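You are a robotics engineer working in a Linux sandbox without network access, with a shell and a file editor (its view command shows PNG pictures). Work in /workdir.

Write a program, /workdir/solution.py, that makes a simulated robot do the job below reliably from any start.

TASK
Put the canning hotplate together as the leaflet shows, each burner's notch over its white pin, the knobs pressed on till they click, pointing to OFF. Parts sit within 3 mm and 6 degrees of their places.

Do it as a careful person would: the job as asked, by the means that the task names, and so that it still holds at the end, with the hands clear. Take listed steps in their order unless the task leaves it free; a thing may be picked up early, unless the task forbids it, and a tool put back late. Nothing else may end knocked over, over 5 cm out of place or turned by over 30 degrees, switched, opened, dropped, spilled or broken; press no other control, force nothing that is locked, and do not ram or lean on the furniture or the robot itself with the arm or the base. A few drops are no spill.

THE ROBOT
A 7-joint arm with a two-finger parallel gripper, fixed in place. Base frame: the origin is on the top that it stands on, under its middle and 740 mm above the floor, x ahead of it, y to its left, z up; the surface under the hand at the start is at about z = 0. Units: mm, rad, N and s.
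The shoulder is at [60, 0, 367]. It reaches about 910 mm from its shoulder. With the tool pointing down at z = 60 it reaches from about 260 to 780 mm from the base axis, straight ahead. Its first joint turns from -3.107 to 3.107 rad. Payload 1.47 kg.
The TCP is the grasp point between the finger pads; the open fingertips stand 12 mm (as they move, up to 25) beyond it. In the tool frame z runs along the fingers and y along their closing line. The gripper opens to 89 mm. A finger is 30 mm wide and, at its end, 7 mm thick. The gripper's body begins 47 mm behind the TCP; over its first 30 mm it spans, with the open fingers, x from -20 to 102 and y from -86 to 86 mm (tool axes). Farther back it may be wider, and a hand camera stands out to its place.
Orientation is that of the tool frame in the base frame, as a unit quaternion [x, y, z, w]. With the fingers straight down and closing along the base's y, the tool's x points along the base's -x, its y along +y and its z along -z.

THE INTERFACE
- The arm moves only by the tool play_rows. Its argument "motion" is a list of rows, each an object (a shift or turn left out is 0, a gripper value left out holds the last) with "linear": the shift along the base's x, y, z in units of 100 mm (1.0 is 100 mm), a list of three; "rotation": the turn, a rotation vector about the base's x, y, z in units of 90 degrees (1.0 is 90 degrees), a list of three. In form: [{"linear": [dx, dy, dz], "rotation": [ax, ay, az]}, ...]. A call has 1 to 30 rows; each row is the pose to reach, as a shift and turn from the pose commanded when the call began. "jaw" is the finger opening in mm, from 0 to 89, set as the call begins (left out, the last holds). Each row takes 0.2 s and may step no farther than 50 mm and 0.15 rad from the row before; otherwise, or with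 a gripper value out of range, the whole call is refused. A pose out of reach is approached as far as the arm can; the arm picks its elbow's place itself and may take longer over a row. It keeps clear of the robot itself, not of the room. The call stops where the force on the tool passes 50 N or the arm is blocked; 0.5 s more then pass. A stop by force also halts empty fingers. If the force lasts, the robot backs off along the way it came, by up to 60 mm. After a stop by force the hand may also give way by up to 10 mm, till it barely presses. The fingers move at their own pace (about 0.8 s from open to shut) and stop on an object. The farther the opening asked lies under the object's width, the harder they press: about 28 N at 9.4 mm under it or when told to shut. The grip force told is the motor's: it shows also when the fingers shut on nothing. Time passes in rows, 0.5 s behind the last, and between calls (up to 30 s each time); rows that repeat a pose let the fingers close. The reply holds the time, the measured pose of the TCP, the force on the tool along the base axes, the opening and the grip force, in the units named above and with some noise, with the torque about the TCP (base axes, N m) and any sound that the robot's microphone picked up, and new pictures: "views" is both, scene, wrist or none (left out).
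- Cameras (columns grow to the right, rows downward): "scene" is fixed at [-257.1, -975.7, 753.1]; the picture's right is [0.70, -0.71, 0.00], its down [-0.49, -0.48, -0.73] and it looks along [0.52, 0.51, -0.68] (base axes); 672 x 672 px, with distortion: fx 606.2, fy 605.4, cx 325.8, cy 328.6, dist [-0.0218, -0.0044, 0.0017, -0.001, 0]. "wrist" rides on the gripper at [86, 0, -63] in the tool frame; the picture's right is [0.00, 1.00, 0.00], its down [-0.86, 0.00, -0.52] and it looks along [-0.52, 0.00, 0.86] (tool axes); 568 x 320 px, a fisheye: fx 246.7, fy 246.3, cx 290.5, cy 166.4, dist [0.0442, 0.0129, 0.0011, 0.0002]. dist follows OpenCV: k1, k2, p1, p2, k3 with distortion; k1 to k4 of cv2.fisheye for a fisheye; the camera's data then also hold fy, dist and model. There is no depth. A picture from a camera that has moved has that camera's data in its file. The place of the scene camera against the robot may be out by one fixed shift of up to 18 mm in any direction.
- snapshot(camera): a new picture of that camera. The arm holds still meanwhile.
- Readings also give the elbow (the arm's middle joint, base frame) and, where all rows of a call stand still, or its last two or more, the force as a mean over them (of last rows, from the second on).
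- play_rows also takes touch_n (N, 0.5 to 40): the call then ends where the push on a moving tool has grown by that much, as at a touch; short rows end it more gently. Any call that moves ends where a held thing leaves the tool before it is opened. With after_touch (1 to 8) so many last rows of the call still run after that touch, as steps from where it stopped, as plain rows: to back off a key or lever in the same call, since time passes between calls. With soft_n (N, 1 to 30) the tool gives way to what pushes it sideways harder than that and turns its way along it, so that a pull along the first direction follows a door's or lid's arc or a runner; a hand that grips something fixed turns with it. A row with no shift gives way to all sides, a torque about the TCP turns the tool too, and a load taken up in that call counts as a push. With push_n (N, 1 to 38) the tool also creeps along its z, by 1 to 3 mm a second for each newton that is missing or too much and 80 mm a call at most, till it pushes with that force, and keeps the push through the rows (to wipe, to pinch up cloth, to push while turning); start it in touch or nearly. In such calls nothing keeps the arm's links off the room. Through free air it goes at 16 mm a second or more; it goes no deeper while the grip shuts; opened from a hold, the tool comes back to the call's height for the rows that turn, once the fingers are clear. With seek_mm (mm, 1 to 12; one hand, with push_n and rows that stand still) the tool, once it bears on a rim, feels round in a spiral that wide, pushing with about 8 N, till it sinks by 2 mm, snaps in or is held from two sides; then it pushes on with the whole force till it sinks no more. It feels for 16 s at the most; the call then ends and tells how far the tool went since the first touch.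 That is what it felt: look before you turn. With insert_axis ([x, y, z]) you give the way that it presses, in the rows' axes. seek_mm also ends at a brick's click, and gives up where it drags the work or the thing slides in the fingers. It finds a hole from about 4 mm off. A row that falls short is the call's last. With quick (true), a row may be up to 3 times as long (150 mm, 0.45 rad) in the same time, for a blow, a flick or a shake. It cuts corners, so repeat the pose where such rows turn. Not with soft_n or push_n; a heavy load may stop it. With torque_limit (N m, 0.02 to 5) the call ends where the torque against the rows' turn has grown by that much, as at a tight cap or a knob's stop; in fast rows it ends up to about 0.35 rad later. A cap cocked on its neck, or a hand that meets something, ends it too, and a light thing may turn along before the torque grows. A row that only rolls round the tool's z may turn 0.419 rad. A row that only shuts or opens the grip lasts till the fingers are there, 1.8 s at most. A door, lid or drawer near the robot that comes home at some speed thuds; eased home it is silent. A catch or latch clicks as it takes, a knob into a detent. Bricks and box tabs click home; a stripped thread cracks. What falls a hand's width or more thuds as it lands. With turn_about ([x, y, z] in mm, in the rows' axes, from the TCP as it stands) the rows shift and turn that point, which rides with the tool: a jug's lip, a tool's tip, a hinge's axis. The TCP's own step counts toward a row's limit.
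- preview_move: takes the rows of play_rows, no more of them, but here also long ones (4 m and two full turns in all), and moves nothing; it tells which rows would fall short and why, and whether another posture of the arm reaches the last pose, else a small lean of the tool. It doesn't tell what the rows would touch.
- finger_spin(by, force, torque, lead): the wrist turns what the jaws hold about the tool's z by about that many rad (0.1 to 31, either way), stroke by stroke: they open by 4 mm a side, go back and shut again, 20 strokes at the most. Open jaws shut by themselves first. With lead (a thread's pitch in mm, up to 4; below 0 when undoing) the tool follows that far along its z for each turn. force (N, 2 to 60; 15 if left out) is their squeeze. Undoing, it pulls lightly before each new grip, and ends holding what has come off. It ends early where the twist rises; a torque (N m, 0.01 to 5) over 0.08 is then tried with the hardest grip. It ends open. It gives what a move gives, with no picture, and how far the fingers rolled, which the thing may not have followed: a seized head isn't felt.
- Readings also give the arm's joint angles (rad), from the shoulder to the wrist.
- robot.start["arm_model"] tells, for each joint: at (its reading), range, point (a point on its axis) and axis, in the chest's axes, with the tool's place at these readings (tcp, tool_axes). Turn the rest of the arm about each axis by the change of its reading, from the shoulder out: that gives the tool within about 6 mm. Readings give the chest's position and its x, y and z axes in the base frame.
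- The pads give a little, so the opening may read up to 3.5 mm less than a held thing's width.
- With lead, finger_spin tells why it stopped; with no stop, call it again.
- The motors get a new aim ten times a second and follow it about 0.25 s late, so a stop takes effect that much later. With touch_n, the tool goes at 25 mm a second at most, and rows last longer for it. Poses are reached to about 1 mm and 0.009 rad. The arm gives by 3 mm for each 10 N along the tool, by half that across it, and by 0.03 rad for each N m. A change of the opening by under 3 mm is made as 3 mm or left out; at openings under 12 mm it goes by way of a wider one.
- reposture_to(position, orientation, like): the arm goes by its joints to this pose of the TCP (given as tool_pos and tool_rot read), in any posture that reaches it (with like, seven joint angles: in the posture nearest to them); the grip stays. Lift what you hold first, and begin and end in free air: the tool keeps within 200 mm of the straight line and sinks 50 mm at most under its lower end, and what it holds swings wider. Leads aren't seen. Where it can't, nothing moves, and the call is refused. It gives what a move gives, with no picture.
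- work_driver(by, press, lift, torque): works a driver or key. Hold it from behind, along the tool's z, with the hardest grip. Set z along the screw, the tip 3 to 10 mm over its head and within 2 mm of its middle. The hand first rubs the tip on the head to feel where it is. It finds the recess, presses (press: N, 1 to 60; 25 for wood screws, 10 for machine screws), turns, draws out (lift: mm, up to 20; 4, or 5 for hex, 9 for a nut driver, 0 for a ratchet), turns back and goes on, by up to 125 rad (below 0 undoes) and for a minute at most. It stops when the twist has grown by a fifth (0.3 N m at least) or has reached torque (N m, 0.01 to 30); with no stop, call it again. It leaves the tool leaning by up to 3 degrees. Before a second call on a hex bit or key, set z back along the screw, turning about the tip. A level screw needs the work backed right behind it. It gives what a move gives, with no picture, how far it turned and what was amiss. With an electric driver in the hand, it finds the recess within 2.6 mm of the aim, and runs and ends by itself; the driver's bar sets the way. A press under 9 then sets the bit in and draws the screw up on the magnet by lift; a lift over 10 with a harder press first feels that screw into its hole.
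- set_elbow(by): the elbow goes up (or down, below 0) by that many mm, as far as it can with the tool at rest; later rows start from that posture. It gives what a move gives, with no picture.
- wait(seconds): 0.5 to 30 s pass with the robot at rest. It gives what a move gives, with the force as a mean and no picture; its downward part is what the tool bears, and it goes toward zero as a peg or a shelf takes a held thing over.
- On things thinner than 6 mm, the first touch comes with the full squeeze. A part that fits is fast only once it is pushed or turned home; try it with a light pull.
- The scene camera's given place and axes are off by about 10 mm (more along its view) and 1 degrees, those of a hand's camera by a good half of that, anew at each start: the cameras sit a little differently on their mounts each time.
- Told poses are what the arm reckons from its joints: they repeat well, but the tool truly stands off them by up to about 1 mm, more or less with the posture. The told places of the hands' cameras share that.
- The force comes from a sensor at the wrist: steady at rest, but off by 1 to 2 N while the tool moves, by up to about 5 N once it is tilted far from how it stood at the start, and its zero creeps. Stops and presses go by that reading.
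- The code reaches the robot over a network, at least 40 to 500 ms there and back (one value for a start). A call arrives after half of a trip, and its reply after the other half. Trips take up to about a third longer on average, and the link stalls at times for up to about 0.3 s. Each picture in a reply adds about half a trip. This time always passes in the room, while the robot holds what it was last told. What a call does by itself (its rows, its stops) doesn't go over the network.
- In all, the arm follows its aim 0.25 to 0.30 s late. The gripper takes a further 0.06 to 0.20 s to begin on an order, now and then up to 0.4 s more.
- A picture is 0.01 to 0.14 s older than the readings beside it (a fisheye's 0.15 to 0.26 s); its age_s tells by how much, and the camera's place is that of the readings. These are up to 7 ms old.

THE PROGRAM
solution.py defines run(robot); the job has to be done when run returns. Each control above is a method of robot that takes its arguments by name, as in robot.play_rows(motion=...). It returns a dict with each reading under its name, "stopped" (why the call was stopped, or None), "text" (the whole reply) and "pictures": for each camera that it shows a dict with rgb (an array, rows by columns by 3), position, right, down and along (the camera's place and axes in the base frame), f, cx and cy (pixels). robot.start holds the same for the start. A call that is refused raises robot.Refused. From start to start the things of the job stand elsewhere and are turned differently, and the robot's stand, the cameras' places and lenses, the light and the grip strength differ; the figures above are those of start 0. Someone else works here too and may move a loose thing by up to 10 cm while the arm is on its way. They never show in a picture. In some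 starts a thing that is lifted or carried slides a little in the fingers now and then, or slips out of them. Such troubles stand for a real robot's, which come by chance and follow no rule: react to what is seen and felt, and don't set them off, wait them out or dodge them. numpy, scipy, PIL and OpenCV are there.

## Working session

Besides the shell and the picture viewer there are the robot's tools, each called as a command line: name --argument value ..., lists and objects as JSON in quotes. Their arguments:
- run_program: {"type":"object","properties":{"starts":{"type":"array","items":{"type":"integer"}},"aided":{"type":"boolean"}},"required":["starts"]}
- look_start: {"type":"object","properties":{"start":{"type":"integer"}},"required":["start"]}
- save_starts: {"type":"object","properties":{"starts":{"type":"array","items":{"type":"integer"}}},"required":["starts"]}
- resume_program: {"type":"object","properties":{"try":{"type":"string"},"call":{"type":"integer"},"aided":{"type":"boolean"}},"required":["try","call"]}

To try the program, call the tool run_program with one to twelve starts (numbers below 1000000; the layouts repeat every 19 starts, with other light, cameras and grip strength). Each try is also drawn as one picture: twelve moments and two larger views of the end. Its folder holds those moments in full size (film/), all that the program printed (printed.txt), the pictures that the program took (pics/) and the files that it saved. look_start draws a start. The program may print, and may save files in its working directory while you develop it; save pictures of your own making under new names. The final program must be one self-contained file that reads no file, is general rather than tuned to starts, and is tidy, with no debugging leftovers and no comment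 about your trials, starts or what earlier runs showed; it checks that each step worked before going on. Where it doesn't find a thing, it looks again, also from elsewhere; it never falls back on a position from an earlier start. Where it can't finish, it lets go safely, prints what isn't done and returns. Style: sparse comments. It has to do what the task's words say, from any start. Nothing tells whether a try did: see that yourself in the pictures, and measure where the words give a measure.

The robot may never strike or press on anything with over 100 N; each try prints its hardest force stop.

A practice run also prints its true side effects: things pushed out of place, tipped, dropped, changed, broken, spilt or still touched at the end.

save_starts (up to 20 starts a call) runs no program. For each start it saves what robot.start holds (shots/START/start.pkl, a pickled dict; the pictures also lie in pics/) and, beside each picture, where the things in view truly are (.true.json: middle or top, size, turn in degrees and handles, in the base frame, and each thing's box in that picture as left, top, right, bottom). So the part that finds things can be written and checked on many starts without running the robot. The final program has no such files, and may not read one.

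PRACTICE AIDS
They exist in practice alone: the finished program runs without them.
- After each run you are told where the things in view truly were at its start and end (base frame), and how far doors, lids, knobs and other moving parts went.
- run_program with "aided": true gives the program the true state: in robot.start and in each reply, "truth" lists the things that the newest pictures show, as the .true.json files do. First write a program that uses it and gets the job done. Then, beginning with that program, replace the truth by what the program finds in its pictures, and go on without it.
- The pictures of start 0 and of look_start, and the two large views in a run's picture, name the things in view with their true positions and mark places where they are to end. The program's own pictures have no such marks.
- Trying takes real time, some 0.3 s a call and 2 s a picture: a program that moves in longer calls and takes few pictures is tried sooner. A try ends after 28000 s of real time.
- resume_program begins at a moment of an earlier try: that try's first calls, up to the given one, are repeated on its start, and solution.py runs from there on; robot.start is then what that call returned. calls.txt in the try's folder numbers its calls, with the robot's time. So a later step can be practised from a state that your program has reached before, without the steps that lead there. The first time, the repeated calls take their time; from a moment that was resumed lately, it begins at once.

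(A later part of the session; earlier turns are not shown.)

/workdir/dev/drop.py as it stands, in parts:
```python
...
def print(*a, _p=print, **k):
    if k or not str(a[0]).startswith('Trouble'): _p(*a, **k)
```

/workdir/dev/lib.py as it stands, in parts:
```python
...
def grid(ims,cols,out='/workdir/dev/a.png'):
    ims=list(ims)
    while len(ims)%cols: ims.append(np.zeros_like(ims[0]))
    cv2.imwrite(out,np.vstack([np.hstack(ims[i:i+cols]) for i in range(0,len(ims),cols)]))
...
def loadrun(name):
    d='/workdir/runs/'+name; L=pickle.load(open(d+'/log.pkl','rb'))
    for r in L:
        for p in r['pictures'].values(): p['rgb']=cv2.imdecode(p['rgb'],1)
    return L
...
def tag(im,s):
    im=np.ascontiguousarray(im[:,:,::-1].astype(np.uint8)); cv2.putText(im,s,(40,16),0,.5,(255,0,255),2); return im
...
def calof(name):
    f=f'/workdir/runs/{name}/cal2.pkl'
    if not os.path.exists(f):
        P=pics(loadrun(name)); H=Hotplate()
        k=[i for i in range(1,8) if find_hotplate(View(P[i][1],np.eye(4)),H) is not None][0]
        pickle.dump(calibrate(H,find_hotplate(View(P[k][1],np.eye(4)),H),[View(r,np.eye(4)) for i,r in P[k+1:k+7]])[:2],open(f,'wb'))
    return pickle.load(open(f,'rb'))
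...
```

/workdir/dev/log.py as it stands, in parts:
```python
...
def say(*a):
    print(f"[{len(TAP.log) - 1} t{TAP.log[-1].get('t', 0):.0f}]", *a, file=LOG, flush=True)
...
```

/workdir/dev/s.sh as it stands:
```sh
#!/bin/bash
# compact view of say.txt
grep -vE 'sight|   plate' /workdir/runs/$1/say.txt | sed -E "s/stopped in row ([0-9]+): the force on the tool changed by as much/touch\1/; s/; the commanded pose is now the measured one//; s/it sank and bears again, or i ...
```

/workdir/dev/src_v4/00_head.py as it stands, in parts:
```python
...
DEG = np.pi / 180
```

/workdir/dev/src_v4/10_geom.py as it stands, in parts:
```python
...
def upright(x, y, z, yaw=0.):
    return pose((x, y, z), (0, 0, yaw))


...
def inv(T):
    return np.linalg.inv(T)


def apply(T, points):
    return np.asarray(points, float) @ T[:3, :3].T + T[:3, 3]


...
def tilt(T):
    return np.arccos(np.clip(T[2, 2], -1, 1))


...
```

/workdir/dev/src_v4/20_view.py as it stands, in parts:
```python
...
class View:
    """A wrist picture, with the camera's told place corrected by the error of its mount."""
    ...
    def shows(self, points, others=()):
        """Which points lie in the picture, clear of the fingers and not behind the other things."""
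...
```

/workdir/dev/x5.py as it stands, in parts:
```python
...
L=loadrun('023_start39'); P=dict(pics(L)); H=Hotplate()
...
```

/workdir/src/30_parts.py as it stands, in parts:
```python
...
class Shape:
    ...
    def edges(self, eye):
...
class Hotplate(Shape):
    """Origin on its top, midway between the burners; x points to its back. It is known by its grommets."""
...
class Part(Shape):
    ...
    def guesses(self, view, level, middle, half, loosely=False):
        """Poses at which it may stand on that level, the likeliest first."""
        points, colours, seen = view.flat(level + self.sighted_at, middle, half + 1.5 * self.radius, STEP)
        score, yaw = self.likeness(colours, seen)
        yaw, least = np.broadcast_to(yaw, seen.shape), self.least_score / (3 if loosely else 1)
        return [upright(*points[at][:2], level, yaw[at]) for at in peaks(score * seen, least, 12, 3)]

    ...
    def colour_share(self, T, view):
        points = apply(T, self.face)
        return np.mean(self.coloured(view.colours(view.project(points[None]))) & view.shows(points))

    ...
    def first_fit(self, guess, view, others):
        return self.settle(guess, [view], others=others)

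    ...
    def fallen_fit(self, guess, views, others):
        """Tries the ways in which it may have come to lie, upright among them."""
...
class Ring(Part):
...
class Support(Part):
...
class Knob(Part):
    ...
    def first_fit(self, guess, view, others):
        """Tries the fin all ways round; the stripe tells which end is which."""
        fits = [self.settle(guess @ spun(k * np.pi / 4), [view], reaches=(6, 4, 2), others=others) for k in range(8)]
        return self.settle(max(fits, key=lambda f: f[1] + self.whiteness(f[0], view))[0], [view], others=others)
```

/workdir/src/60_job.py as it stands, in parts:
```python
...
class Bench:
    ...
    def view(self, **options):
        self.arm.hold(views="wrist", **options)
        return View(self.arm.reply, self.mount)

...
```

run_program --starts '[82,83,84,85,86,87,88,89,90,91]'

```text
start 82: the program ran to its end; ended at 460 s after 222 calls; force stops 0; side effects: none; picture: runs/035_start82/film.png
truly, at the start (base frame, mm): canning hotplate middle [283.0, -341.0, 40.0], turned -89.0 degrees; drip ring middle [187.0, 55.0, 16.0], turned -90.0 degrees; large burner head middle [285.0, -580.0, 19.0], turned -125.0 degrees; large burner cap middle [380.0, -80.0, 16.0], turned -90.0 degrees; pan support middle [385.0, 110.0, 28.0], turned -24.0 degrees; drip ring middle [165.0, -748.0, 16.0], turned -180.0 degrees; small burner head middle [257.0, -99.0, 19.0], turned 9.0 degrees; small burner cap middle [380.0, -580.0, 16.0], turned -90.0 degrees; pan support middle [348.0, -713.0, 32.0], turned -90.0 degrees; canning hotplate knob middle [180.0, -80.0, 21.0], turned -50.0 degrees; canning hotplate knob middle [198.0, -592.0, 21.0], turned 71.0 degrees; second burner board middle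 [275.0, -665.0, 4.0], turned -90.0 degrees
truly, at the end (base frame, mm): canning hotplate middle [283.0, -341.0, 40.0], turned -89.0 degrees; drip ring middle [302.0, -256.0, 66.0], turned -163.0 degrees; large burner head middle [303.0, -255.0, 71.0], turned -90.0 degrees; large burner cap middle [303.0, -255.0, 84.0], turned -120.0 degrees; pan support middle [303.0, -255.0, 82.0], turned -89.0 degrees; drip ring middle [305.0, -426.0, 66.0], turned -164.0 degrees; small burner head middle [305.0, -427.0, 71.0], turned -89.0 degrees; small burner cap middle [305.0, -426.0, 84.0], turned -89.0 degrees; pan support middle [305.0, -427.0, 82.0], turned -89.0 degrees; canning hotplate knob middle [191.0, -256.0, 73.0], turned -91.0 degrees; canning hotplate knob middle [194.0, -428.0, 73.0], turned -89.0 degrees; canning hotplate leaflet middle [530.0, -330.0, 133.0], turned -90.0 degrees; burner board middle [275.0, 5.0, 4.0], turned -90.0 degrees; second burner board middle [275.0, -665.0, 4.0], turned -90.0 degrees
calls 223 real 847 cpu 37 sim 459.7

start 83: the program ran to its end; ended at 498 s after 221 calls; force stops 0; side effects: none; picture: runs/035_start83/film.png
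truly, at the start (base frame, mm): canning hotplate middle [289.0, -337.0, 40.0], turned -90.0 degrees; drip ring middle [187.0, 55.0, 16.0], turned -90.0 degrees; large burner head middle [264.0, -580.0, 19.0], turned 103.0 degrees; large burner cap middle [366.0, -80.0, 16.0], turned -168.0 degrees; pan support middle [377.0, 47.0, 32.0], turned -168.0 degrees; drip ring middle [160.0, -749.0, 16.0], turned -39.0 degrees; small burner head middle [285.0, -80.0, 19.0], turned -55.0 degrees; small burner cap middle [380.0, -580.0, 16.0], turned -90.0 degrees; pan support middle [372.0, -745.0, 28.0], turned -100.0 degrees; canning hotplate knob middle [180.0, -80.0, 21.0], turned -50.0 degrees; canning hotplate knob middle [83.0, -568.0, 13.0], turned -180.0 degrees; canning hotplate leaflet middle [530.0, -330.0, 133.0], turned -90.0 degrees; burner board middle [275.0, 5.0, 4.0], turned -90.0 degrees
truly, at the end (base frame, mm): canning hotplate middle [289.0, -337.0, 40.0], turned -90.0 degrees; drip ring middle [309.0, -251.0, 66.0], turned -164.0 degrees; large burner cap middle [308.0, -251.0, 84.0], turned 162.0 degrees; pan support middle [309.0, -251.0, 82.0], turned -179.0 degrees; drip ring middle [309.0, -423.0, 66.0], turned -10.0 degrees; small burner head middle [310.0, -423.0, 71.0], turned -90.0 degrees; small burner cap middle [311.0, -422.0, 84.0], turned -89.0 degrees; pan support middle [310.0, -423.0, 82.0], turned -180.0 degrees; canning hotplate knob middle [198.0, -252.0, 73.0], turned -90.0 degrees; canning hotplate knob middle [199.0, -424.0, 73.0], turned -90.0 degrees; canning hotplate leaflet middle [530.0, -330.0, 133.0], turned -90.0 degrees; burner board middle [275.0, 5.0, 4.0], turned -90.0 degrees; second burner board middle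 [275.0, -665.0, 4.0], turned -90.0 degrees
calls 222 real 959 cpu 35 sim 498.1

start 84: the program ran to its end; ended at 704 s after 305 calls; force stops 0; side effects: none; picture: runs/035_start84/film.png
truly, at the start (base frame, mm): canning hotplate middle [284.0, -340.0, 40.0], turned -91.0 degrees; drip ring middle [187.0, 55.0, 16.0], turned -90.0 degrees; large burner head middle [305.0, -627.0, 19.0], turned -102.0 degrees; large burner cap middle [380.0, -80.0, 16.0], turned -90.0 degrees; pan support middle [381.0, 117.0, 28.0], turned -152.0 degrees; drip ring middle [130.0, -717.0, 16.0], turned 65.0 degrees; small burner head middle [276.0, -104.0, 19.0], turned 83.0 degrees; small burner cap middle [380.0, -580.0, 16.0], turned -90.0 degrees; pan support middle [357.0, -772.0, 28.0], turned -58.0 degrees; canning hotplate knob middle [180.0, -80.0, 21.0], turned -50.0 degrees; canning hotplate knob middle [114.0, -568.0, 18.0], turned 59.0 degrees
truly, at the end (base frame, mm): canning hotplate middle [284.0, -340.0, 40.0], turned -91.0 degrees; drip ring middle [305.0, -254.0, 66.0], turned -169.0 degrees; large burner head middle [305.0, -254.0, 71.0], turned -91.0 degrees; large burner cap middle [305.0, -254.0, 84.0], turned -121.0 degrees; pan support middle [305.0, -254.0, 82.0], turned 180.0 degrees; drip ring middle [304.0, -425.0, 66.0], turned 94.0 degrees; small burner head middle [304.0, -426.0, 71.0], turned -88.0 degrees; small burner cap middle [304.0, -426.0, 84.0], turned -91.0 degrees; pan support middle [303.0, -426.0, 82.0], turned -1.0 degrees; canning hotplate knob middle [194.0, -253.0, 73.0], turned -91.0 degrees; canning hotplate knob middle [192.0, -425.0, 73.0], turned -91.0 degrees; canning hotplate leaflet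 middle [530.0, -330.0, 133.0], turned -90.0 degrees; burner board middle [275.0, 5.0, 4.0], turned -90.0 degrees; second burner board middle [275.0, -665.0, 4.0], turned -90.0 degrees
Trouble: the drip ring slipped out of the fingers
Trouble: the drip ring was not found
Trouble: the small burner head slipped out of the fingers
Trouble: the knob has moved
calls 306 real 1234 cpu 96 sim 704.1

start 85: the program ran to its end; ended at 436 s after 225 calls; force stops 0; side effects: none; picture: runs/035_start85/film.png
truly, at the start (base frame, mm): canning hotplate middle [270.0, -330.0, 40.0], turned -90.0 degrees; drip ring middle [187.0, 55.0, 16.0], turned -90.0 degrees; large burner head middle [285.0, -580.0, 19.0], turned -125.0 degrees; large burner cap middle [385.0, -96.0, 16.0], turned -1.0 degrees; pan support middle [397.0, 71.0, 28.0], turned -78.0 degrees; drip ring middle [202.0, -727.0, 16.0], turned -159.0 degrees; small burner head middle [264.0, -102.0, 19.0], turned -131.0 degrees; small burner cap middle [387.0, -593.0, 16.0], turned -46.0 degrees; pan support middle [374.0, -722.0, 28.0], turned -179.0 degrees; canning hotplate knob middle [180.0, -80.0, 21.0], turned -50.0 degrees; canning hotplate knob middle [199.0, -574.0, 21.0], turned 135.0 degrees; second burner board middle [275.0, -665.0, 4.0], turned -90.0 degrees
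truly, at the end (base frame, mm): canning hotplate middle [270.0, -330.0, 40.0], turned -90.0 degrees; drip ring middle [290.0, -245.0, 66.0], turned -166.0 degrees; large burner head middle [290.0, -245.0, 71.0], turned -91.0 degrees; large burner cap middle [289.0, -245.0, 84.0], turned -91.0 degrees; pan support middle [290.0, -244.0, 82.0], turned -90.0 degrees; drip ring middle [290.0, -416.0, 66.0], turned -144.0 degrees; small burner head middle [291.0, -416.0, 71.0], turned -90.0 degrees; small burner cap middle [291.0, -415.0, 84.0], turned -46.0 degrees; pan support middle [290.0, -417.0, 82.0], turned -90.0 degrees; canning hotplate knob middle [179.0, -244.0, 73.0], turned -91.0 degrees; canning hotplate knob middle [179.0, -416.0, 73.0], turned -90.0 degrees; canning hotplate leaflet middle [530.0, -330.0, 133.0], turned -90.0 degrees; burner board middle [275.0, 5.0, 4.0], turned -90.0 degrees
calls 225 real 917 cpu 41 sim 435.4

start 86: the program ran to its end; ended at 510 s after 224 calls; force stops 0; side effects: none; picture: runs/035_start86/film.png
truly, at the start (base frame, mm): canning hotplate middle [270.0, -330.0, 40.0], turned -90.0 degrees; drip ring middle [187.0, 55.0, 16.0], turned -90.0 degrees; large burner head middle [237.0, -570.0, 19.0], turned 161.0 degrees; large burner cap middle [395.0, -65.0, 16.0], turned 82.0 degrees; pan support middle [364.0, 102.0, 28.0], turned -76.0 degrees; drip ring middle [145.0, -752.0, 16.0], turned 126.0 degrees; small burner head middle [285.0, -80.0, 19.0], turned -55.0 degrees; small burner cap middle [351.0, -600.0, 16.0], turned -79.0 degrees; pan support middle [397.0, -745.0, 28.0], turned -129.0 degrees; canning hotplate knob middle [180.0, -80.0, 21.0], turned -50.0 degrees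; canning hotplate knob middle [75.0, -591.0, 13.0], turned -168.0 degrees; canning hotplate leaflet middle [530.0, -330.0, 133.0], turned -90.0 degrees
truly, at the end (base frame, mm): canning hotplate middle [270.0, -330.0, 40.0], turned -90.0 degrees; drip ring middle [289.0, -244.0, 66.0], turned -164.0 degrees; large burner head middle [290.0, -244.0, 71.0], turned -87.0 degrees; large burner cap middle [290.0, -244.0, 84.0], turned 21.0 degrees; pan support middle [291.0, -244.0, 82.0], turned 180.0 degrees; drip ring middle [289.0, -416.0, 66.0], turned 155.0 degrees; small burner head middle [290.0, -416.0, 71.0], turned -87.0 degrees; small burner cap middle [290.0, -416.0, 84.0], turned -79.0 degrees; pan support middle [290.0, -416.0, 82.0], turned -90.0 degrees; canning hotplate knob middle [179.0, -244.0, 73.0], turned -91.0 degrees; canning hotplate knob middle [179.0, -416.0, 73.0], turned -90.0 degrees; canning hotplate leaflet middle [530.0, -330.0, 133.0], turned -90.0 degrees; burner board middle [275.0, 5.0, 4.0], turned -90.0 degrees
calls 225 real 945 cpu 38 sim 509.1

start 87: the program ran to its end; ended at 440 s after 246 calls; force stops 1, the hardest at 50 N; side effects: none; picture: runs/035_start87/film.png
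truly, at the start (base frame, mm): canning hotplate middle [270.0, -330.0, 40.0], turned -90.0 degrees; drip ring middle [187.0, 55.0, 16.0], turned -90.0 degrees; large burner head middle [274.0, -590.0, 19.0], turned -122.0 degrees; large burner cap middle [380.0, -80.0, 16.0], turned -90.0 degrees; pan support middle [425.0, 61.0, 28.0], turned 77.0 degrees; drip ring middle [152.0, -720.0, 16.0], turned 75.0 degrees; small burner head middle [311.0, -113.0, 19.0], turned 3.0 degrees; small burner cap middle [369.0, -585.0, 16.0], turned -87.0 degrees; pan support middle [420.0, -698.0, 28.0], turned 4.0 degrees; canning hotplate knob middle [256.0, -82.0, 21.0], turned 9.0 degrees; canning hotplate knob middle [169.0, -595.0, 21.0], turned -127.0 degrees; second burner board middle [268.0, -675.0, 4.0], turned -87.0 degrees
truly, at the end (base frame, mm): canning hotplate middle [270.0, -330.0, 40.0], turned -90.0 degrees; drip ring middle [290.0, -244.0, 66.0], turned -166.0 degrees; large burner cap middle [291.0, -245.0, 84.0], turned -135.0 degrees; pan support middle [290.0, -245.0, 82.0], turned 0.0 degrees; drip ring middle [290.0, -416.0, 66.0], turned 106.0 degrees; small burner head middle [291.0, -416.0, 71.0], turned -89.0 degrees; small burner cap middle [290.0, -416.0, 84.0], turned -57.0 degrees; pan support middle [290.0, -416.0, 82.0], turned 0.0 degrees; canning hotplate knob middle [179.0, -244.0, 73.0], turned -90.0 degrees; canning hotplate knob middle [179.0, -416.0, 73.0], turned -91.0 degrees; canning hotplate leaflet middle [535.0, -321.0, 133.0], turned -90.0 degrees; burner board middle [275.0, 5.0, 4.0], turned -90.0 degrees
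calls 247 real 1038 cpu 43 sim 440.1

start 88: the program ran to its end; ended at 526 s after 230 calls; force stops 0; side effects: none; picture: runs/035_start88/film.png
truly, at the start (base frame, mm): canning hotplate middle [332.0, -187.0, 40.0], turned -91.0 degrees; drip ring middle [237.0, 205.0, 16.0], turned -90.0 degrees; large burner head middle [335.0, -430.0, 19.0], turned -125.0 degrees; large burner cap middle [430.0, 70.0, 16.0], turned -90.0 degrees; pan support middle [484.0, 214.0, 28.0], turned -95.0 degrees; drip ring middle [183.0, -576.0, 16.0], turned 48.0 degrees; small burner head middle [335.0, 70.0, 19.0], turned -55.0 degrees; small burner cap middle [430.0, -430.0, 16.0], turned -90.0 degrees; pan support middle [438.0, -589.0, 28.0], turned -121.0 degrees; canning hotplate knob middle [230.0, 70.0, 21.0], turned -50.0 degrees; canning hotplate knob middle [222.0, -438.0, 21.0], turned 157.0 degrees; canning hotplate leaflet middle [585.0, -157.0, 133.0], turned -91.0 degrees
truly, at the end (base frame, mm): canning hotplate middle [332.0, -187.0, 40.0], turned -91.0 degrees; drip ring middle [353.0, -101.0, 66.0], turned -166.0 degrees; large burner head middle [353.0, -101.0, 71.0], turned -90.0 degrees; large burner cap middle [353.0, -101.0, 84.0], turned -120.0 degrees; pan support middle [353.0, -101.0, 82.0], turned 179.0 degrees; drip ring middle [350.0, -274.0, 66.0], turned 78.0 degrees; small burner head middle [351.0, -274.0, 71.0], turned -91.0 degrees; small burner cap middle [351.0, -273.0, 84.0], turned -96.0 degrees; pan support middle [351.0, -273.0, 82.0], turned -91.0 degrees; canning hotplate knob middle [242.0, -100.0, 73.0], turned -91.0 degrees; canning hotplate knob middle [240.0, -272.0, 73.0], turned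 -90.0 degrees; canning hotplate leaflet middle [585.0, -157.0, 133.0], turned -91.0 degrees; second burner board middle [325.0, -515.0, 4.0], turned -90.0 degrees; burner board middle [325.0, 155.0, 4.0], turned -90.0 degrees
Trouble: the small burner head has moved
calls 231 real 1061 cpu 38 sim 525.6

start 89: the program ran to its end; ended at 495 s after 230 calls; force stops 0; side effects: none; picture: runs/035_start89/film.png
truly, at the start (base frame, mm): canning hotplate middle [278.0, -233.0, 40.0], turned -91.0 degrees; drip ring middle [187.0, 155.0, 16.0], turned -90.0 degrees; large burner head middle [285.0, -480.0, 19.0], turned -125.0 degrees; large burner cap middle [407.0, 31.0, 16.0], turned 9.0 degrees; pan support middle [367.0, 207.0, 28.0], turned 47.0 degrees; drip ring middle [180.0, -607.0, 16.0], turned 81.0 degrees; small burner head middle [285.0, 20.0, 19.0], turned -55.0 degrees; small burner cap middle [380.0, -480.0, 16.0], turned -90.0 degrees; pan support middle [374.0, -653.0, 28.0], turned -108.0 degrees; canning hotplate knob middle [180.0, 20.0, 21.0], turned -50.0 degrees; canning hotplate knob middle [161.0, -504.0, 21.0], turned 33.0 degrees; second burner board middle [275.0, -565.0, 4.0], turned -90.0 degrees
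truly, at the end (base frame, mm): canning hotplate middle [278.0, -233.0, 40.0], turned -91.0 degrees; drip ring middle [300.0, -148.0, 66.0], turned -167.0 degrees; large burner head middle [299.0, -147.0, 71.0], turned -92.0 degrees; large burner cap middle [299.0, -146.0, 84.0], turned -22.0 degrees; pan support middle [300.0, -147.0, 82.0], turned -1.0 degrees; drip ring middle [297.0, -319.0, 66.0], turned 111.0 degrees; small burner head middle [296.0, -319.0, 71.0], turned -90.0 degrees; small burner cap middle [297.0, -319.0, 84.0], turned -91.0 degrees; pan support middle [297.0, -320.0, 82.0], turned -91.0 degrees; canning hotplate knob middle [189.0, -145.0, 73.0], turned -92.0 degrees; canning hotplate knob middle [185.0, -317.0, 73.0], turned -91.0 degrees; canning hotplate leaflet middle [530.0, -230.0, 133.0], turned -90.0 degrees; second burner board middle [275.0, -565.0, 4.0], turned -90.0 degrees; burner board middle [275.0, 105.0, 4.0], turned -90.0 degrees
calls 231 real 946 cpu 48 sim 494.4

start 90: the program ran to its end; ended at 446 s after 239 calls; force stops 0; side effects: none; picture: runs/035_start90/film.png
truly, at the start (base frame, mm): canning hotplate middle [270.0, -330.0, 40.0], turned -90.0 degrees; drip ring middle [187.0, 55.0, 16.0], turned -90.0 degrees; large burner head middle [279.0, -568.0, 19.0], turned 75.0 degrees; large burner cap middle [359.0, -78.0, 16.0], turned -117.0 degrees; pan support middle [401.0, 65.0, 28.0], turned -18.0 degrees; drip ring middle [172.0, -708.0, 16.0], turned -126.0 degrees; small burner head middle [274.0, -69.0, 19.0], turned -106.0 degrees; small burner cap middle [415.0, -599.0, 16.0], turned 159.0 degrees; pan support middle [413.0, -740.0, 28.0], turned 131.0 degrees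; canning hotplate knob middle [180.0, -80.0, 21.0], turned -50.0 degrees; canning hotplate knob middle [116.0, -585.0, 18.0], turned 128.0 degrees; canning hotplate leaflet middle [530.0, -330.0, 133.0], turned -90.0 degrees; burner board middle [275.0, 5.0, 4.0], turned -90.0 degrees
truly, at the end (base frame, mm): canning hotplate middle [270.0, -330.0, 40.0], turned -90.0 degrees; drip ring middle [290.0, -245.0, 66.0], turned -164.0 degrees; large burner head middle [290.0, -244.0, 71.0], turned -91.0 degrees; large burner cap middle [289.0, -245.0, 84.0], turned -146.0 degrees; pan support middle [290.0, -244.0, 82.0], turned -90.0 degrees; drip ring middle [289.0, -417.0, 66.0], turned -111.0 degrees; small burner head middle [291.0, -416.0, 71.0], turned -93.0 degrees; small burner cap middle [290.0, -416.0, 84.0], turned 160.0 degrees; pan support middle [289.0, -416.0, 82.0], turned -180.0 degrees; canning hotplate knob middle [179.0, -244.0, 73.0], turned -91.0 degrees; canning hotplate knob middle [179.0, -416.0, 73.0], turned -90.0 degrees; canning hotplate leaflet middle [530.0, -330.0, 133.0], turned -90.0 degrees; burner board middle [275.0, 5.0, 4.0], turned -90.0 degrees
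calls 240 real 884 cpu 39 sim 446.2

start 91: the program ran to its end; ended at 474 s after 242 calls; force stops 0; side effects: none; picture: runs/035_start91/film.png
truly, at the start (base frame, mm): canning hotplate middle [274.0, -334.0, 40.0], turned -89.0 degrees; drip ring middle [187.0, 55.0, 16.0], turned -90.0 degrees; large burner head middle [271.0, -606.0, 19.0], turned -151.0 degrees; large burner cap middle [383.0, -64.0, 16.0], turned -76.0 degrees; pan support middle [365.0, 126.0, 28.0], turned -168.0 degrees; drip ring middle [115.0, -695.0, 15.0], turned -4.0 degrees; small burner head middle [289.0, -108.0, 19.0], turned 70.0 degrees; small burner cap middle [379.0, -564.0, 16.0], turned -89.0 degrees; pan support middle [388.0, -755.0, 28.0], turned -39.0 degrees; canning hotplate knob middle [180.0, -80.0, 21.0], turned -50.0 degrees; canning hotplate knob middle [67.0, -567.0, 13.0], turned 38.0 degrees; canning hotplate leaflet middle [530.0, -330.0, 133.0], turned -90.0 degrees; burner board middle [275.0, 5.0, 4.0], turned -90.0 degrees; second burner board middle [275.0, -665.0, 4.0], turned -90.0 degrees
truly, at the end (base frame, mm): canning hotplate middle [274.0, -334.0, 40.0], turned -89.0 degrees; drip ring middle [294.0, -248.0, 66.0], turned -148.0 degrees; large burner head middle [293.0, -249.0, 71.0], turned -90.0 degrees; large burner cap middle [293.0, -249.0, 84.0], turned -120.0 degrees; pan support middle [294.0, -249.0, 82.0], turned 91.0 degrees; drip ring middle [296.0, -420.0, 66.0], turned 27.0 degrees; small burner head middle [295.0, -420.0, 71.0], turned -88.0 degrees; small burner cap middle [296.0, -420.0, 84.0], turned -73.0 degrees; pan support middle [296.0, -420.0, 82.0], turned 1.0 degrees; canning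 hotplate knob middle [182.0, -249.0, 73.0], turned -90.0 degrees; canning hotplate knob middle [184.0, -421.0, 73.0], turned -90.0 degrees; canning hotplate leaflet middle [530.0, -330.0, 133.0], turned -90.0 degrees; burner board middle [275.0, 5.0, 4.0], turned -90.0 degrees
Trouble: the drip ring was not gripped
calls 243 real 918 cpu 64 sim 473.7
```

```bash
cd /workdir; for n in 82 83 84 85 86 87 88 89 90 91; do echo -n "$n: snaps "; grep -c "heard.*snap" runs/035_start$n/say.txt; done; grep -h heard runs/035_start*/say.txt | sed -E 's/^\[[^]]*\] //' | cut -c1-120 | sort | uniq -c | sort -rn | head; echo; grep -vE "   plate|votes" runs/035_start84/say.txt | sed -n 1,75p | cut -c1-170
```

```text
82: snaps 4
83: snaps 4
84: snaps 4
85: snaps 4
86: snaps 4
87: snaps 3
88: snaps 4
89: snaps 4
90: snaps 4
91: snaps 4
      1 press gap 0.0 ['mean force: [-0.15, 1.59, 8.55]', 'the tool went since the first touch: [-0.4, 0.4, -1.3]', 'heard: snap
      1 press gap -3.2 ['mean force: [-0.28, 1.69, 9.26]', 'the tool went since the first touch: [-0.5, -0.1, -4.2]', 'heard: sn
      1 press gap -2.9 ['mean force: [-2.68, 1.42, 7.1]', 'the tool went since the first touch: [0.2, 0.2, -3.7]', 'heard: snap'
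      1 press gap -1.1 ['mean force: [-1.6, 1.9, 9.55]', 'the tool went since the first touch: [0.7, 0.3, -1.3]', 'heard: snap',
      1 press gap -1.1 ['mean force: [-0.08, 1.5, 9.82]', 'the tool went since the first touch: [-1.4, -0.1, -5.3]', 'heard: sna
      1 press gap -0.9 ['mean force: [0.26, 1.33, 7.91]', 'the tool went since the first touch: [-0.5, 0.6, -1.2]', 'heard: snap
      1 press gap -0.7 ['mean force: [-2.56, 0.61, 8.59]', 'the tool went since the first touch: [0.6, 0.4, -1.3]', 'heard: snap
      1 press gap -0.7 ['mean force: [-0.21, 2.27, 9.52]', 'the tool went since the first touch: [-0.5, 0.5, -10.3]', 'heard: sn
      1 press gap -0.6 ['mean force: [-2.04, 1.25, 9.21]', 'the tool went since the first touch: [-0.9, -0.1, -10.4]', 'heard: s
      1 press gap -0.6 ['mean force: [-0.89, 1.01, 8.46]', 'the tool went since the first touch: [-0.7, 0.0, -1.4]', 'heard: sna

[18 t35] plate [ 304.3 -339.8   57.7] [0.02, 0.02, -0.49] [ 3.4  2.8 -1.1] 0.9909465020576131
[21 t42]    sight drip ring [ 130.1 -717.3    5.8] tilt 1 m 0.93 n 1 
[21 t42]    sight large burner head [ 306.7 -625.     0.1] tilt 0 m 0.89 n 1 
[21 t42]    sight small burner cap [ 382.4 -578.1    0.7] tilt 1 m 1.00 n 1 
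[21 t42]    sight pan support [ 356.1 -770.5    3.7] tilt 4 m 1.00 n 1 
[21 t42]    sight knob [ 114.5 -566.2   -0.5] tilt 12 m 0.77 n 1 
[22 t48] SWING None 6.700000000000003 [-1.   0.6 -0.2  1.4 -0.3  0.9  1.1] [-0.3 -0.3  0.   2.2 -0.3  1.1  1.4] [-0.291, -0.264, 0.033, 2.183, -0.326, 1.126, 1.4]
[24 t52]    sight drip ring [187.   55.    9.6] tilt 0 m 0.91 n 1 
[24 t52]    sight small burner head [ 275.9 -105.2    7.2] tilt 1 m 0.95 n 1 
[24 t52]    sight large burner cap [381.4 -80.7   0.9] tilt 1 m 1.00 n 1 
[24 t52]    sight pan support [380.1 115.5   4.9] tilt 3 m 0.93 n 1 
[24 t52]    sight knob [179.6 -79.7   7.8] tilt 0 m 1.00 n 1 
[25 t58] SWING None 5.399999999999999 [ 0.6 -1.1  0.1  2.9 -0.3  1.3  1.7] [ 1.  -0.9  0.1  2.9 -0.2  1.5  2.5] [0.96, -0.866, 0.11, 2.885, -0.185, 1.449, 2.491]
[28 t62]    sight drip ring [380.4 -36.7  57. ] tilt 52 m 0.80 n 1 
[29 t69] SWING None 7.199999999999996 [ 0.9 -0.9  0.1  2.8 -0.2  1.6  2.5] [ 0.4 -0.7 -0.   2.7  0.   1.3  0.5] [0.382, -0.691, 0.012, 2.704, 0.009, 1.288, 0.45]
[32 t75]    sight drip ring [187.6  54.9   9. ] tilt 2 m 0.96 n 1 
[33 t81] SWING None 6.599999999999994 [-0.2 -0.4 -0.1  2.7  0.3  0.8 -1.6] [ 0.4 -0.6 -0.   2.8  0.   1.   0.5] [0.393, -0.579, 0.009, 2.847, 0.031, 1.033, 0.452]
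[35 t86]    sight drip ring [186.2  55.4   7.2] tilt 1 m 0.70 n 2 
[36 t94] SWING None 7.799999999999997 [ 1.  -0.8  0.1  3.  -0.2  1.3  2.5] [-0.1 -0.2 -0.   3.   0.3  0.8  0.3] [-0.038, -0.208, -0.059, 2.965, 0.302, 0.803, 0.281]
[39 t98] study drip ring [186.3  55.2   8.1] tilt 1 m 0.75 
[39 t98] plan drip ring cost 2.0 = 1.6 + 0.2 + 0.2 rolls -87 -90 lean 13
[42 t106] take drip ring [186.4  55.1   8.3] tilt 0.9 m 0.84 n 3 moved [-0.  -0.1  0.2 -0.  -0.1  0. ] 
[45 t112] shut 5.8 26.8 None [ 0.   0.2  0.1 -0.1 -0.2  0. ] [-0.3, -0.1, -0.4]
[48 t118] SWING the held thing left the tool; the commanded pose is now the measured one 2.0 [ 0.4 -0.2  0.   2.9  0.   0.7  1.5] [-0.2 -0.   0.   2.7 -0.   0.6  1.5] [-0
[48 t118] TROUBLE the drip ring slipped out of the fingers
[52 t126]    sight drip ring [343.7 -36.8  29.8] tilt 13 m 0.91 n 1 
[53 t132] SWING None 5.799999999999997 [ 0.2 -1.1  0.1  2.9 -0.3  1.2  1.3] [-0.  -0.3  0.1  2.9 -0.4  0.5  1.8] [-0.051, -0.281, 0.112, 2.922, -0.372, 0.51, 1.813]
[54 t133]    sight drip ring [350.4 157.   36. ] tilt 40 m 0.89 n 1 
[55 t142] SWING None 9.099999999999994 [-0.1 -0.3  0.1  2.9 -0.4  0.5  1.8] [ 0.4 -0.3 -0.1  2.7  0.3  0.7 -1.7] [0.445, -0.295, -0.075, 2.735, 0.291, 0.691, -1.676]
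[56 t143]    sight drip ring [343.6 -38.5  13.7] tilt 13 m 0.89 n 1 
[57 t148] SWING None 5.399999999999977 [ 0.4 -0.3 -0.1  2.7  0.3  0.7 -1.7] [ 0.4 -0.4 -0.1  2.7  0.3  0.8 -1.6] [0.429, -0.37, -0.068, 2.704, 0.255, 0.794, -1.635]
[59 t154]    sight drip ring [269.3  85.6  40.6] tilt 53 m 0.93 n 1 
[60 t161] SWING None 6.800000000000011 [-0.1 -0.6  0.1  2.8 -0.2  0.8  1.6] [ 0.4 -1.1 -0.   2.9  0.   1.1 -0. ] [0.408, -1.098, 0.009, 2.927, 0.005, 1.105, -0.003]
[61 t162]    sight drip ring [344.5 -41.2   8. ] tilt 9 m 0.86 n 1 
[61 t162] TROUBLE the drip ring was not found
[62 t168] SWING None 5.900000000000006 [ 0.4 -1.1  0.   2.9  0.   1.1 -0. ] [-0.1 -0.2  0.   2.9 -0.   0.4 -0. ] [-0.127, -0.171, -0.017, 2.902, -0.005, 0.405, 0.002]
[63 t169]    sight drip ring [301.1 176.7  37.6] tilt 32 m 1.00 n 1 
[64 t174] SWING None 4.900000000000006 [-0.1 -0.2 -0.   2.9 -0.   0.4  0. ] [-0.1 -0.5 -0.   2.8  0.   0.7 -0. ] [-0.127, -0.456, -0.014, 2.845, -0.01, 0.744, 0.007]
[66 t178]    sight drip ring [338.9 -25.8   8. ] tilt 9 m 0.72 n 1 
[67 t183] SWING None 5.299999999999983 [ 0.6 -0.4 -0.1  2.8  0.3  0.7 -1.7] [ 0.5 -0.5 -0.1  2.8  0.2  0.8 -1.6] [0.56, -0.475, -0.086, 2.8, 0.232, 0.805, -1.627]
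[69 t189]    sight drip ring [344.5 -35.9  16.1] tilt 10 m 0.87 n 2 
[70 t195] SWING None 5.799999999999983 [-0.  -0.6  0.1  2.9 -0.2  0.8  1.6] [-0.3 -0.1 -0.   2.8  0.3  0.6  0.8] [-0.237, -0.113, -0.054, 2.793, 0.346, 0.579, 0.836]
[73 t200] study drip ring [344.4 -36.1  18.3] tilt 10 m 0.85 
[73 t200] plan drip ring cost 0.5 = 0.0 + 0.3 + 0.2 rolls 53 51 lean 0
[76 t207] take drip ring [344.3 -35.9  18. ] tilt 10.3 m 0.85 n 3 moved [ 0.2 -0.  -0.2 -0.1  0.  -0. ] 
[79 t212] shut 4.8 27.0 None [-0.3 -0.2 -0.5 -0.1 -0.2 -0.3] [-0.5, -0.2, -0.2]
[84 t221]    wide 0.82 0.82 [ 1.2 -0.3 -1.4 -0.3 -0.3 -0. ]
[84 t221] hand m 0.82 [ 1.1 -0.3 -1.4 -0.2 -0.3  0. ] [-0.3, 0.0, -0.8] 
[85 t228] down gap 0.4 [-0.4  0.2  0.4 -0.3  0.3 -0.2] stopped in row 30: the force on the tool changed by as much  [-0.2, 0.0, 0.1] [-0.02, -0.01, 0.01]
[88 t232] sits drip ring m 0.79 [ 0.2  0.4  0.8 -0.2  0.5 -0. ] 
[90 t237]    sight drip ring [ 129.7 -717.2    5.6] tilt 2 m 0.81 n 2 
[90 t237] plan drip ring cost 0.2 = 0.0 + 0.0 + 0.2 rolls 68 73 lean 0
[93 t243] take drip ring [ 130.3 -717.1    8.5] tilt 0.2 m 0.78 n 3 moved [ 0.6  0.2  2.9 -2.5 -0.2 -0. ] 
[96 t249] shut 4.8 26.5 None [-0.7 -0.1 -0.2 -0.1 -0.   0.1] [0.2, 0.0, -0.1]
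[100 t255] hand m 0.89 [ 1.3  0.4 -0.4 -0.1 -0.3 -0. ] [0.0, -0.1, -0.8] 
[101 t262] down gap 1.0 [-0.3 -0.6  1.  -0.1  0.5  0.4] stopped in row 29: the force on the tool changed by as much  [0.2, 0.0, -0.1] [-0.01, 0.03, 0.02]
[104 t267] sits drip ring m 0.70 [-0.3  0.3 -0.3 -0.  -0.5  0. ] 
[107 t273]    sight large burner head [ 304.6 -626.9    8.4] tilt 2 m 0.96 n 2 
[107 t273] plan large burner head cost 1.1 = 0.5 + 0.0 + 0.6 rolls 57 46 lean 0
[110 t278] take large burner head [ 304.8 -627.     7.8] tilt 1.5 m 0.84 n 3 moved [-0.2  0.1 -0.6  0.1  0.6 -0.1] 
[113 t284] shut 55.0 26.6 None [-0.   0.  -0.3  0.3  0.   0.1] [0.1, 0.2, 0.3]
[117 t291] hand m 0.90 [-0.1  0.2 -0.6 -0.2  0.7 -0.2] [0.0, -0.4, -2.2] 
[118 t295] down gap 7.3 [ 0.   0.4  7.3 -0.1 -0.2 -0.1] stopped in row 15: the force on the tool changed by as much  [0.0, -0.3, -2.1] [0.02, 0.01, 0.01]
[119 t297]    press [-0.1  0.3  0. ] [ 305.7 -254.   103.3] None
[120 t298]    press [-0.2  0.2  0. ] [ 305.7 -254.1  101.5] None
[121 t299]    press [0.  0.1 0.1] [ 305.6 -254.1  100.4] None
[122 t301]    press [-0.1  0.1  0. ] [ 305.5 -254.    98.6] None
[123 t302]    press [-0.1  0.3  1. ] [ 305.6 -254.    97.4] None
[124 t303]    press [-0.2  0.5  2.1] [ 305.5 -253.9   97.4] None
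[125 t304]    press [-0.9  1.5  5.9] [ 305.7 -254.1   97.3] None
[126 t306]    press [ 0.2 -0.4  4.4] [ 305.7 -254.    97.3] None
[127 t307]    press [-1.5  1.9 10. ] [ 305.8 -254.1   97.3] None
[128 t308]    press [ 1.  -0.5  4.2] [ 305.4 -253.7   97.2] None
[129 t310]    press [ 0.6 -0.4  4.9] [ 305.2 -253.3   97.2] None
[129 t310] eased gap -0.4
```

```bash
cd /workdir; dev/s.sh 035_start87 200 | tail -45; dev/s.sh 035_start91 200 | grep -B6 -A8 TROUBLE
```

```text
[164 t300] take pan support [417.2 -700.6 3.5] tilt 3.6 m 1.00 n 3 moved [-0.2 0.3 0.3 -0.1 0.1 -0.] 
[167 t305] shut 6.0 28.0 None [-0. -0.2 0.3 0.2 0.2 0.1] [-0.3, 0.9, 0.1]
[173 t317] hand m 0.97 [0.8 0.6 -0.1 0.2 -0.2 -0.1] [-0.3, 0.6, -3.5] 
[175 t320] hand m 0.91 [-0.5 -0.3 0.2 -0. 0.2 -0.] [-0.3, 0.8, -3.5] 
[176 t324] down gap -0.4 [0.1 0.1 -0.4 -0. 0.2 -0.] touch17 [0.0, 0.8, -2.6] [0.03, -0.04, 0.0]
[179 t327] sits pan support m 0.88 [0.2 -0. -0. -0.1 -0. -0.] 
[182 t333] plan knob cost 3.8 = 0.7 + 1.4 + 1.6 rolls 122 64 lean 8
[185 t344] take knob [256.4 -83.6 7.5] tilt 1.8 m 1.00 n 3 moved [-0.5 0. 1.6 0.3 1.2 1.2] 
[188 t349] shut 12.0 27.9 None [-0.2 0.1 -0.1 -0.3 -0.2 0.2] [-0.4, 0.6, 0.7]
[193 t357] hand m 0.98 [0.8 -0.8 -0.3 -0.3 -0.1 -0.1] [-0.5, 0.5, 0.1] 
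[194 t360] down gap 10.4 [0.3 -0.1 10.4 -0.2 -0. -0.1] touch14 [-0.6, 0.2, 0.6] [-0.05, -0.05, -0.01]
[195 t364] heard ['mean force: [-2.68, 1.42, 7.1]', 'went: [0.2, 0.2, -3.7]', 'heard: snap', 'stops so far: 1, the hardest at 50 N', 'stopped in row 10: the force on the tool passed its limit at 50 N 
[195 t364] press gap -2.9 ['mean force: [-2.68, 1.42, 7.1]', 'went: [0.2, 0.2, -3.7]', 'heard: snap', 'stops so far: 1, the hardest at 50 N', 'stopped in row 10: the force on the tool passed its limit
[198 t368] sits knob m 0.99 [0. 0.2 -0.5 -0. 0.7 0.3] 
[201 t373] plan knob cost 1.4 = 0.0 + 0.0 + 1.4 rolls 43 74 lean 0
[204 t378] take knob [168.2 -596.9 7.8] tilt 0.9 m 1.00 n 3 moved [-0.1 0. -0.5 -0.1 -0. 0.1] 
[207 t384] shut 12.0 27.9 None [0.5 0.9 0.4 0.2 -0.2 0.3] [-0.6, 0.8, 0.3]
[211 t390] hand m 0.86 [-0.9 -1.2 0.2 -0.2 0.2 0.5] [-0.8, 0.6, -0.2] 
[212 t394] down gap 9.1 [-0.1 0.8 9.1 0. -0.1 -0.1] touch15 [-0.8, 0.9, 0.2] [-0.09, -0.09, 0.01]
[213 t397] press gap 0.2 ['mean force: [-1.39, 3.04, 10.35]', 'went: [0.3, 0.6, -9.0]', 'stops so far: 1, the hardest at 50 N', 'stopped in row 10: sank']
[214 t398] press [-0.1 0.8 6.] [179.9 -417.1 96.] None
[215 t399] press [-1. 5. 13.9] [179.9 -417.1 95.9] None
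[216 t400] press [-1.1 5.1 17.6] [179.9 -417.1 95.8] None
[217 t402] press [-1.1 5.3 21.4] [179.9 -417.1 95.8] None
[218 t402] press [-0.9 5.6 25.1] [179.9 -417. 95.8] None
[219 t404] press [-1.3 6.1 28.9] [179.8 -417. 95.7] None
[220 t405] press [-1.1 6.4 32.7] [179.8 -416.9 95.6] None
[221 t406] heard ['heard: snap', 'stops so far: 1, the hardest at 50 N']
[221 t406] press [-2.8 6.7 35.2] [179.5 -417. 94.5] None
[222 t407] press [2.6 -5.7 12.3] [179.5 -416.8 94.4] None
[223 t408] press [0.9 -5.7 7.1] [179.5 -416.8 94.4] None
[224 t409] press [2.4 -5.7 3.4] [179.5 -416.8 94.4] None
[225 t410] press [0.5 -5.4 2.1] [179.5 -416.9 94.4] None
[226 t411] press [1.5 -2.9 3.1] [179.5 -416.9 94.4] None
[227 t412] press [1.8 -4.1 0.8] [179.5 -416.9 94.4] None
[228 t413] press [-0.2 -2.8 2.] [179.5 -417. 94.4] None
[229 t414] press [0.2 -4. -0.9] [179.5 -417. 94.4] None
[230 t415] press [1.1 -2.8 0.2] [179.5 -417. 94.4] None
[231 t416] press [0.4 -1.1 1.1] [179.5 -417.1 94.3] None
[232 t417] press [0.5 -0.1 0.7] [179.5 -417.1 94.3] None
[235 t421] sits knob m 0.97 [-0.5 1.5 0.3 0.2 0.8 0.] 
[237 t424] sits knob m 1.00 [-0.3 0.1 -0.5 -0.3 0.2 -0.3] 
[239 t428] sits knob m 1.00 [-0.2 0.1 -0.2 -0.1 0.4 -0.5] 
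[242 t432] sits pan support m 0.85 [-0.2 -0.5 -0.4 -0.1 0.1 0.] 
[244 t436] sits pan support m 0.85 [0.2 0.2 -0.4 0.1 0.2 -0.1] 
[15 t26] plate [293.8 -334.3 57.9] [-0.03, -0.03, 0.33] [-0.4 3. -1.3] 0.9983319432860718
[19 t37] SWING None 5.700000000000003 [-1. 0.5 -0.1 1.5 -0.3 0.9 1.1] [-0.6 -0.3 0. 2.2 -0.2 1.1 1.] [-0.55, -0.311, 0.028, 2.21, -0.213, 1.056, 0.986]
[23 t44] plan drip ring cost 1.9 = 1.6 + 0.1 + 0.2 rolls -86 -88 lean 13
[26 t50] take drip ring [187. 55.2 8.6] tilt 1.4 m 0.87 n 3 moved [-0.4 -0.2 -0.9 0.8 -0.6 -0.] 
[27 t53] shut 18.2 0.1 touch9 as was asked; the commanded pose now lies on the row's line, as far along as the tool got [-0.1 -0.4 -9.5 0. -0. 0.4] [0.1, -1.4, 2.3]
[29 t56] TROUBLE the drip ring was not gripped
[32 t67] SWING None 7.5 [1. -0.9 0.1 2.9 -0.2 1.4 2.5] [0.4 -0.7 -0. 2.8 0. 1.2 0.5] [0.396, -0.677, -0.002, 2.794, 0.003, 1.185, 0.464]
[36 t80] SWING None 8.700000000000003 [-0.2 -0.4 -0.1 2.8 0.3 0.8 -1.6] [0.7 -0.8 0.1 3. -0.3 1.2 2.3] [0.728, -0.745, 0.054, 2.953, -0.326, 1.206, 2.353]
[39 t90] SWING None 7.700000000000003 [0.7 -0.7 0.1 3. -0.3 1.2 2.3] [0.1 -0.3 -0. 3. 0.1 0.7 0.1] [0.082, -0.305, -0.012, 2.991, 0.058, 0.663, 0.152]
[42 t93] study drip ring [240.9 24. 8.3] tilt 1 m 0.89 
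[42 t93] plan drip ring cost 1.2 = 0.8 + 0.3 + 0.2 rolls -99 -101 lean 6
[46 t101] take drip ring [240.9 23.8 8.] tilt 0.5 m 0.89 n 3 moved [0. -0.2 -0.3 -0. -0.2 0.] 
[49 t106] shut 6.1 26.1 None [-0.5 -0. 0.2 0.2 -0. 0.1] [0.6, 0.0, 0.5]
[51 t119] SWING None 11.5 [0.1 0.2 -0. 2.9 0.1 0.2 1.6] [0.1 -0.3 -0. 3. 0. 0.6 1.7] [0.061, -0.307, 0.012, 2.964, 0.038, 0.59, 1.686]
```

```bash
cd /workdir/dev; cat > g11.py <<'E'
from lib import *
name='035_start84'; L=loadrun(name); plate,mount=calof(name)
ims=[tag(L[i]['pictures']['wrist']['rgb'],str(i)) for i in (26,28,35,54,59,63)]
grid(ims,2)
E
python3 g11.py
```

```text
(no output)
```

View /workdir/dev/a.png

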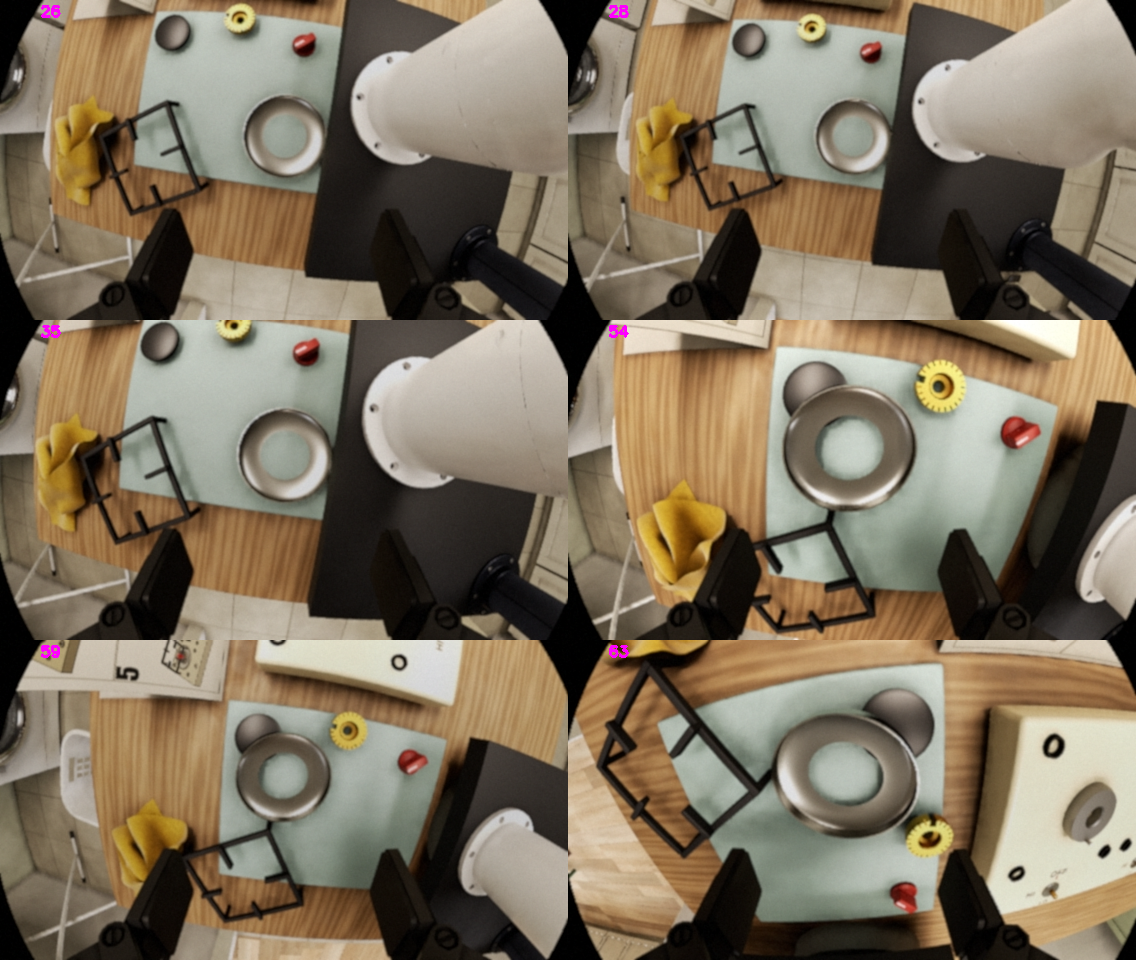

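```bash
cd /workdir; for k in "drip ring" "burner head" "burner cap" "pan support" "knob"; do echo -n "$k: "; grep -h "sight.*$k" runs/03[25]_*/say.txt | grep -E "tilt [0-9] " | grep -oE "m [01]\.[0-9]+" | cut -c3- | sort -n | awk '{a[NR]=$1} END{print NR, a[1],a[2],a[3],a[int(NR*.05)+1],a[int(NR*.15)],a[int(NR/2)]}'; done
cd dev; cat > g11.py <<'E'
from lib import *
name='035_start84'; L=loadrun(name); plate,mount=calof(name)
ring=Ring(); sup=Support()
others=[(sup.solids,upright(380.1,115.5,4,(-152+90)*DEG),.97),(Hotplate().body,plate,.97)]
def in_sight(self,T,view,others): return np.mean(view.shows(apply(T, self.edges(apply(inv(T), view.eye))[0]), others))
for i,aim in ((26,(187,55,16)),(28,(187,55,16)),(35,(187,55,16)),(54,(343,-37,30)),(59,(343,-37,30)),(63,(343,-37,30))):
    v=View(L[i],mount); G=[T for z in (0,8) for T in ring.guesses(v,z,np.array(aim),150,i>26)]
    for T in G:
        T,m=ring.fallen_fit(T,[v],others) if i>26 else ring.first_fit(T,v,others)
        print(i,T[:3,3],round(tilt(T)/DEG),round(m,2),round(in_sight(ring,T,v,others),2),round(ring.colour_share(T,v),2))
E
python3 - <<'E'
import re
s=open('lib.py').read()
if 'def say' not in s: open('lib.py','a').write('\ndef say(*a): pass\n')
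E
python3 g11.py
```

```text
drip ring: 83 0.70 0.72 0.73 0.74 0.79 0.85
burner head: 85 0.77 0.77 0.80 0.82 0.89 0.95
burner cap: 80 0.89 0.89 0.98 0.98 1.00 1.00
pan support: 80 0.85 0.86 0.91 0.91 0.93 0.99
knob: 72 0.71 0.82 0.83 0.87 0.92 0.99
26 [186.67  53.09  -2.  ] 0 0.51 1.0 1.0
26 [186.44  55.34   7.34] 0 0.69 1.0 1.0
28 [188.49  53.69   7.12] 13 0.72 1.0 1.0
28 [364.94 127.54  30.16] 30 0.48 0.91 0.92
28 [286.96 201.57  24.08] 23 0.55 0.78 0.88
28 [187.92  54.02  13.48] 13 0.74 1.0 1.0
28 [282.75 196.47  37.1 ] 32 0.54 0.88 0.83
28 [355.67 -66.14  44.81] 38 0.48 0.99 1.0
35 [189.14  53.07   8.3 ] 19 0.61 1.0 1.0
35 [376.65  72.51   9.84] 18 0.37 0.76 1.0
35 [377.41 114.91  31.63] 49 0.55 0.84 1.0
35 [186.21  55.52  10.2 ] 3 0.72 1.0 1.0
35 [380.13  93.85  40.8 ] 33 0.42 0.92 0.88
35 [348.93 103.93  21.37] 31 0.46 0.83 1.0
54 [344.58 -36.27  18.33] 11 0.86 1.0 1.0
54 [325.31 154.35  28.65] 40 0.66 0.67 0.67
54 [277.06  67.74  33.86] 35 0.28 0.72 0.79
54 [344.52 -36.24  17.92] 11 0.83 1.0 1.0
54 [279.53  73.83  40.14] 43 0.62 0.6 0.79
54 [347.21 156.27  35.34] 40 0.99 0.58 0.75
59 [344.79 -37.82  22.65] 7 0.85 1.0 1.0
59 [315.42 174.08   7.77] 26 0.5 0.76 0.88
59 [365.64 102.79   8.24] 15 0.45 0.86 0.96
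59 [344.73 -37.06  19.8 ] 8 0.81 1.0 1.0
59 [273.2   84.89  40.75] 53 0.86 0.92 1.0
59 [374.66  62.78  36.73] 32 0.48 0.87 1.0
63 [342.76 -35.91  13.79] 9 0.79 1.0 1.0
63 [299.55 166.07  12.36] 3 0.58 0.54 0.75
63 [390.69 134.97  19.54] 32 0.48 0.68 0.88
63 [344.1  -36.22  16.92] 10 0.8 1.0 1.0
63 [294.33 179.41  35.96] 32 1.0 1.0 0.96
63 [ 337.52 -249.12   10.27] 10 0.5 0.07 1.0
```

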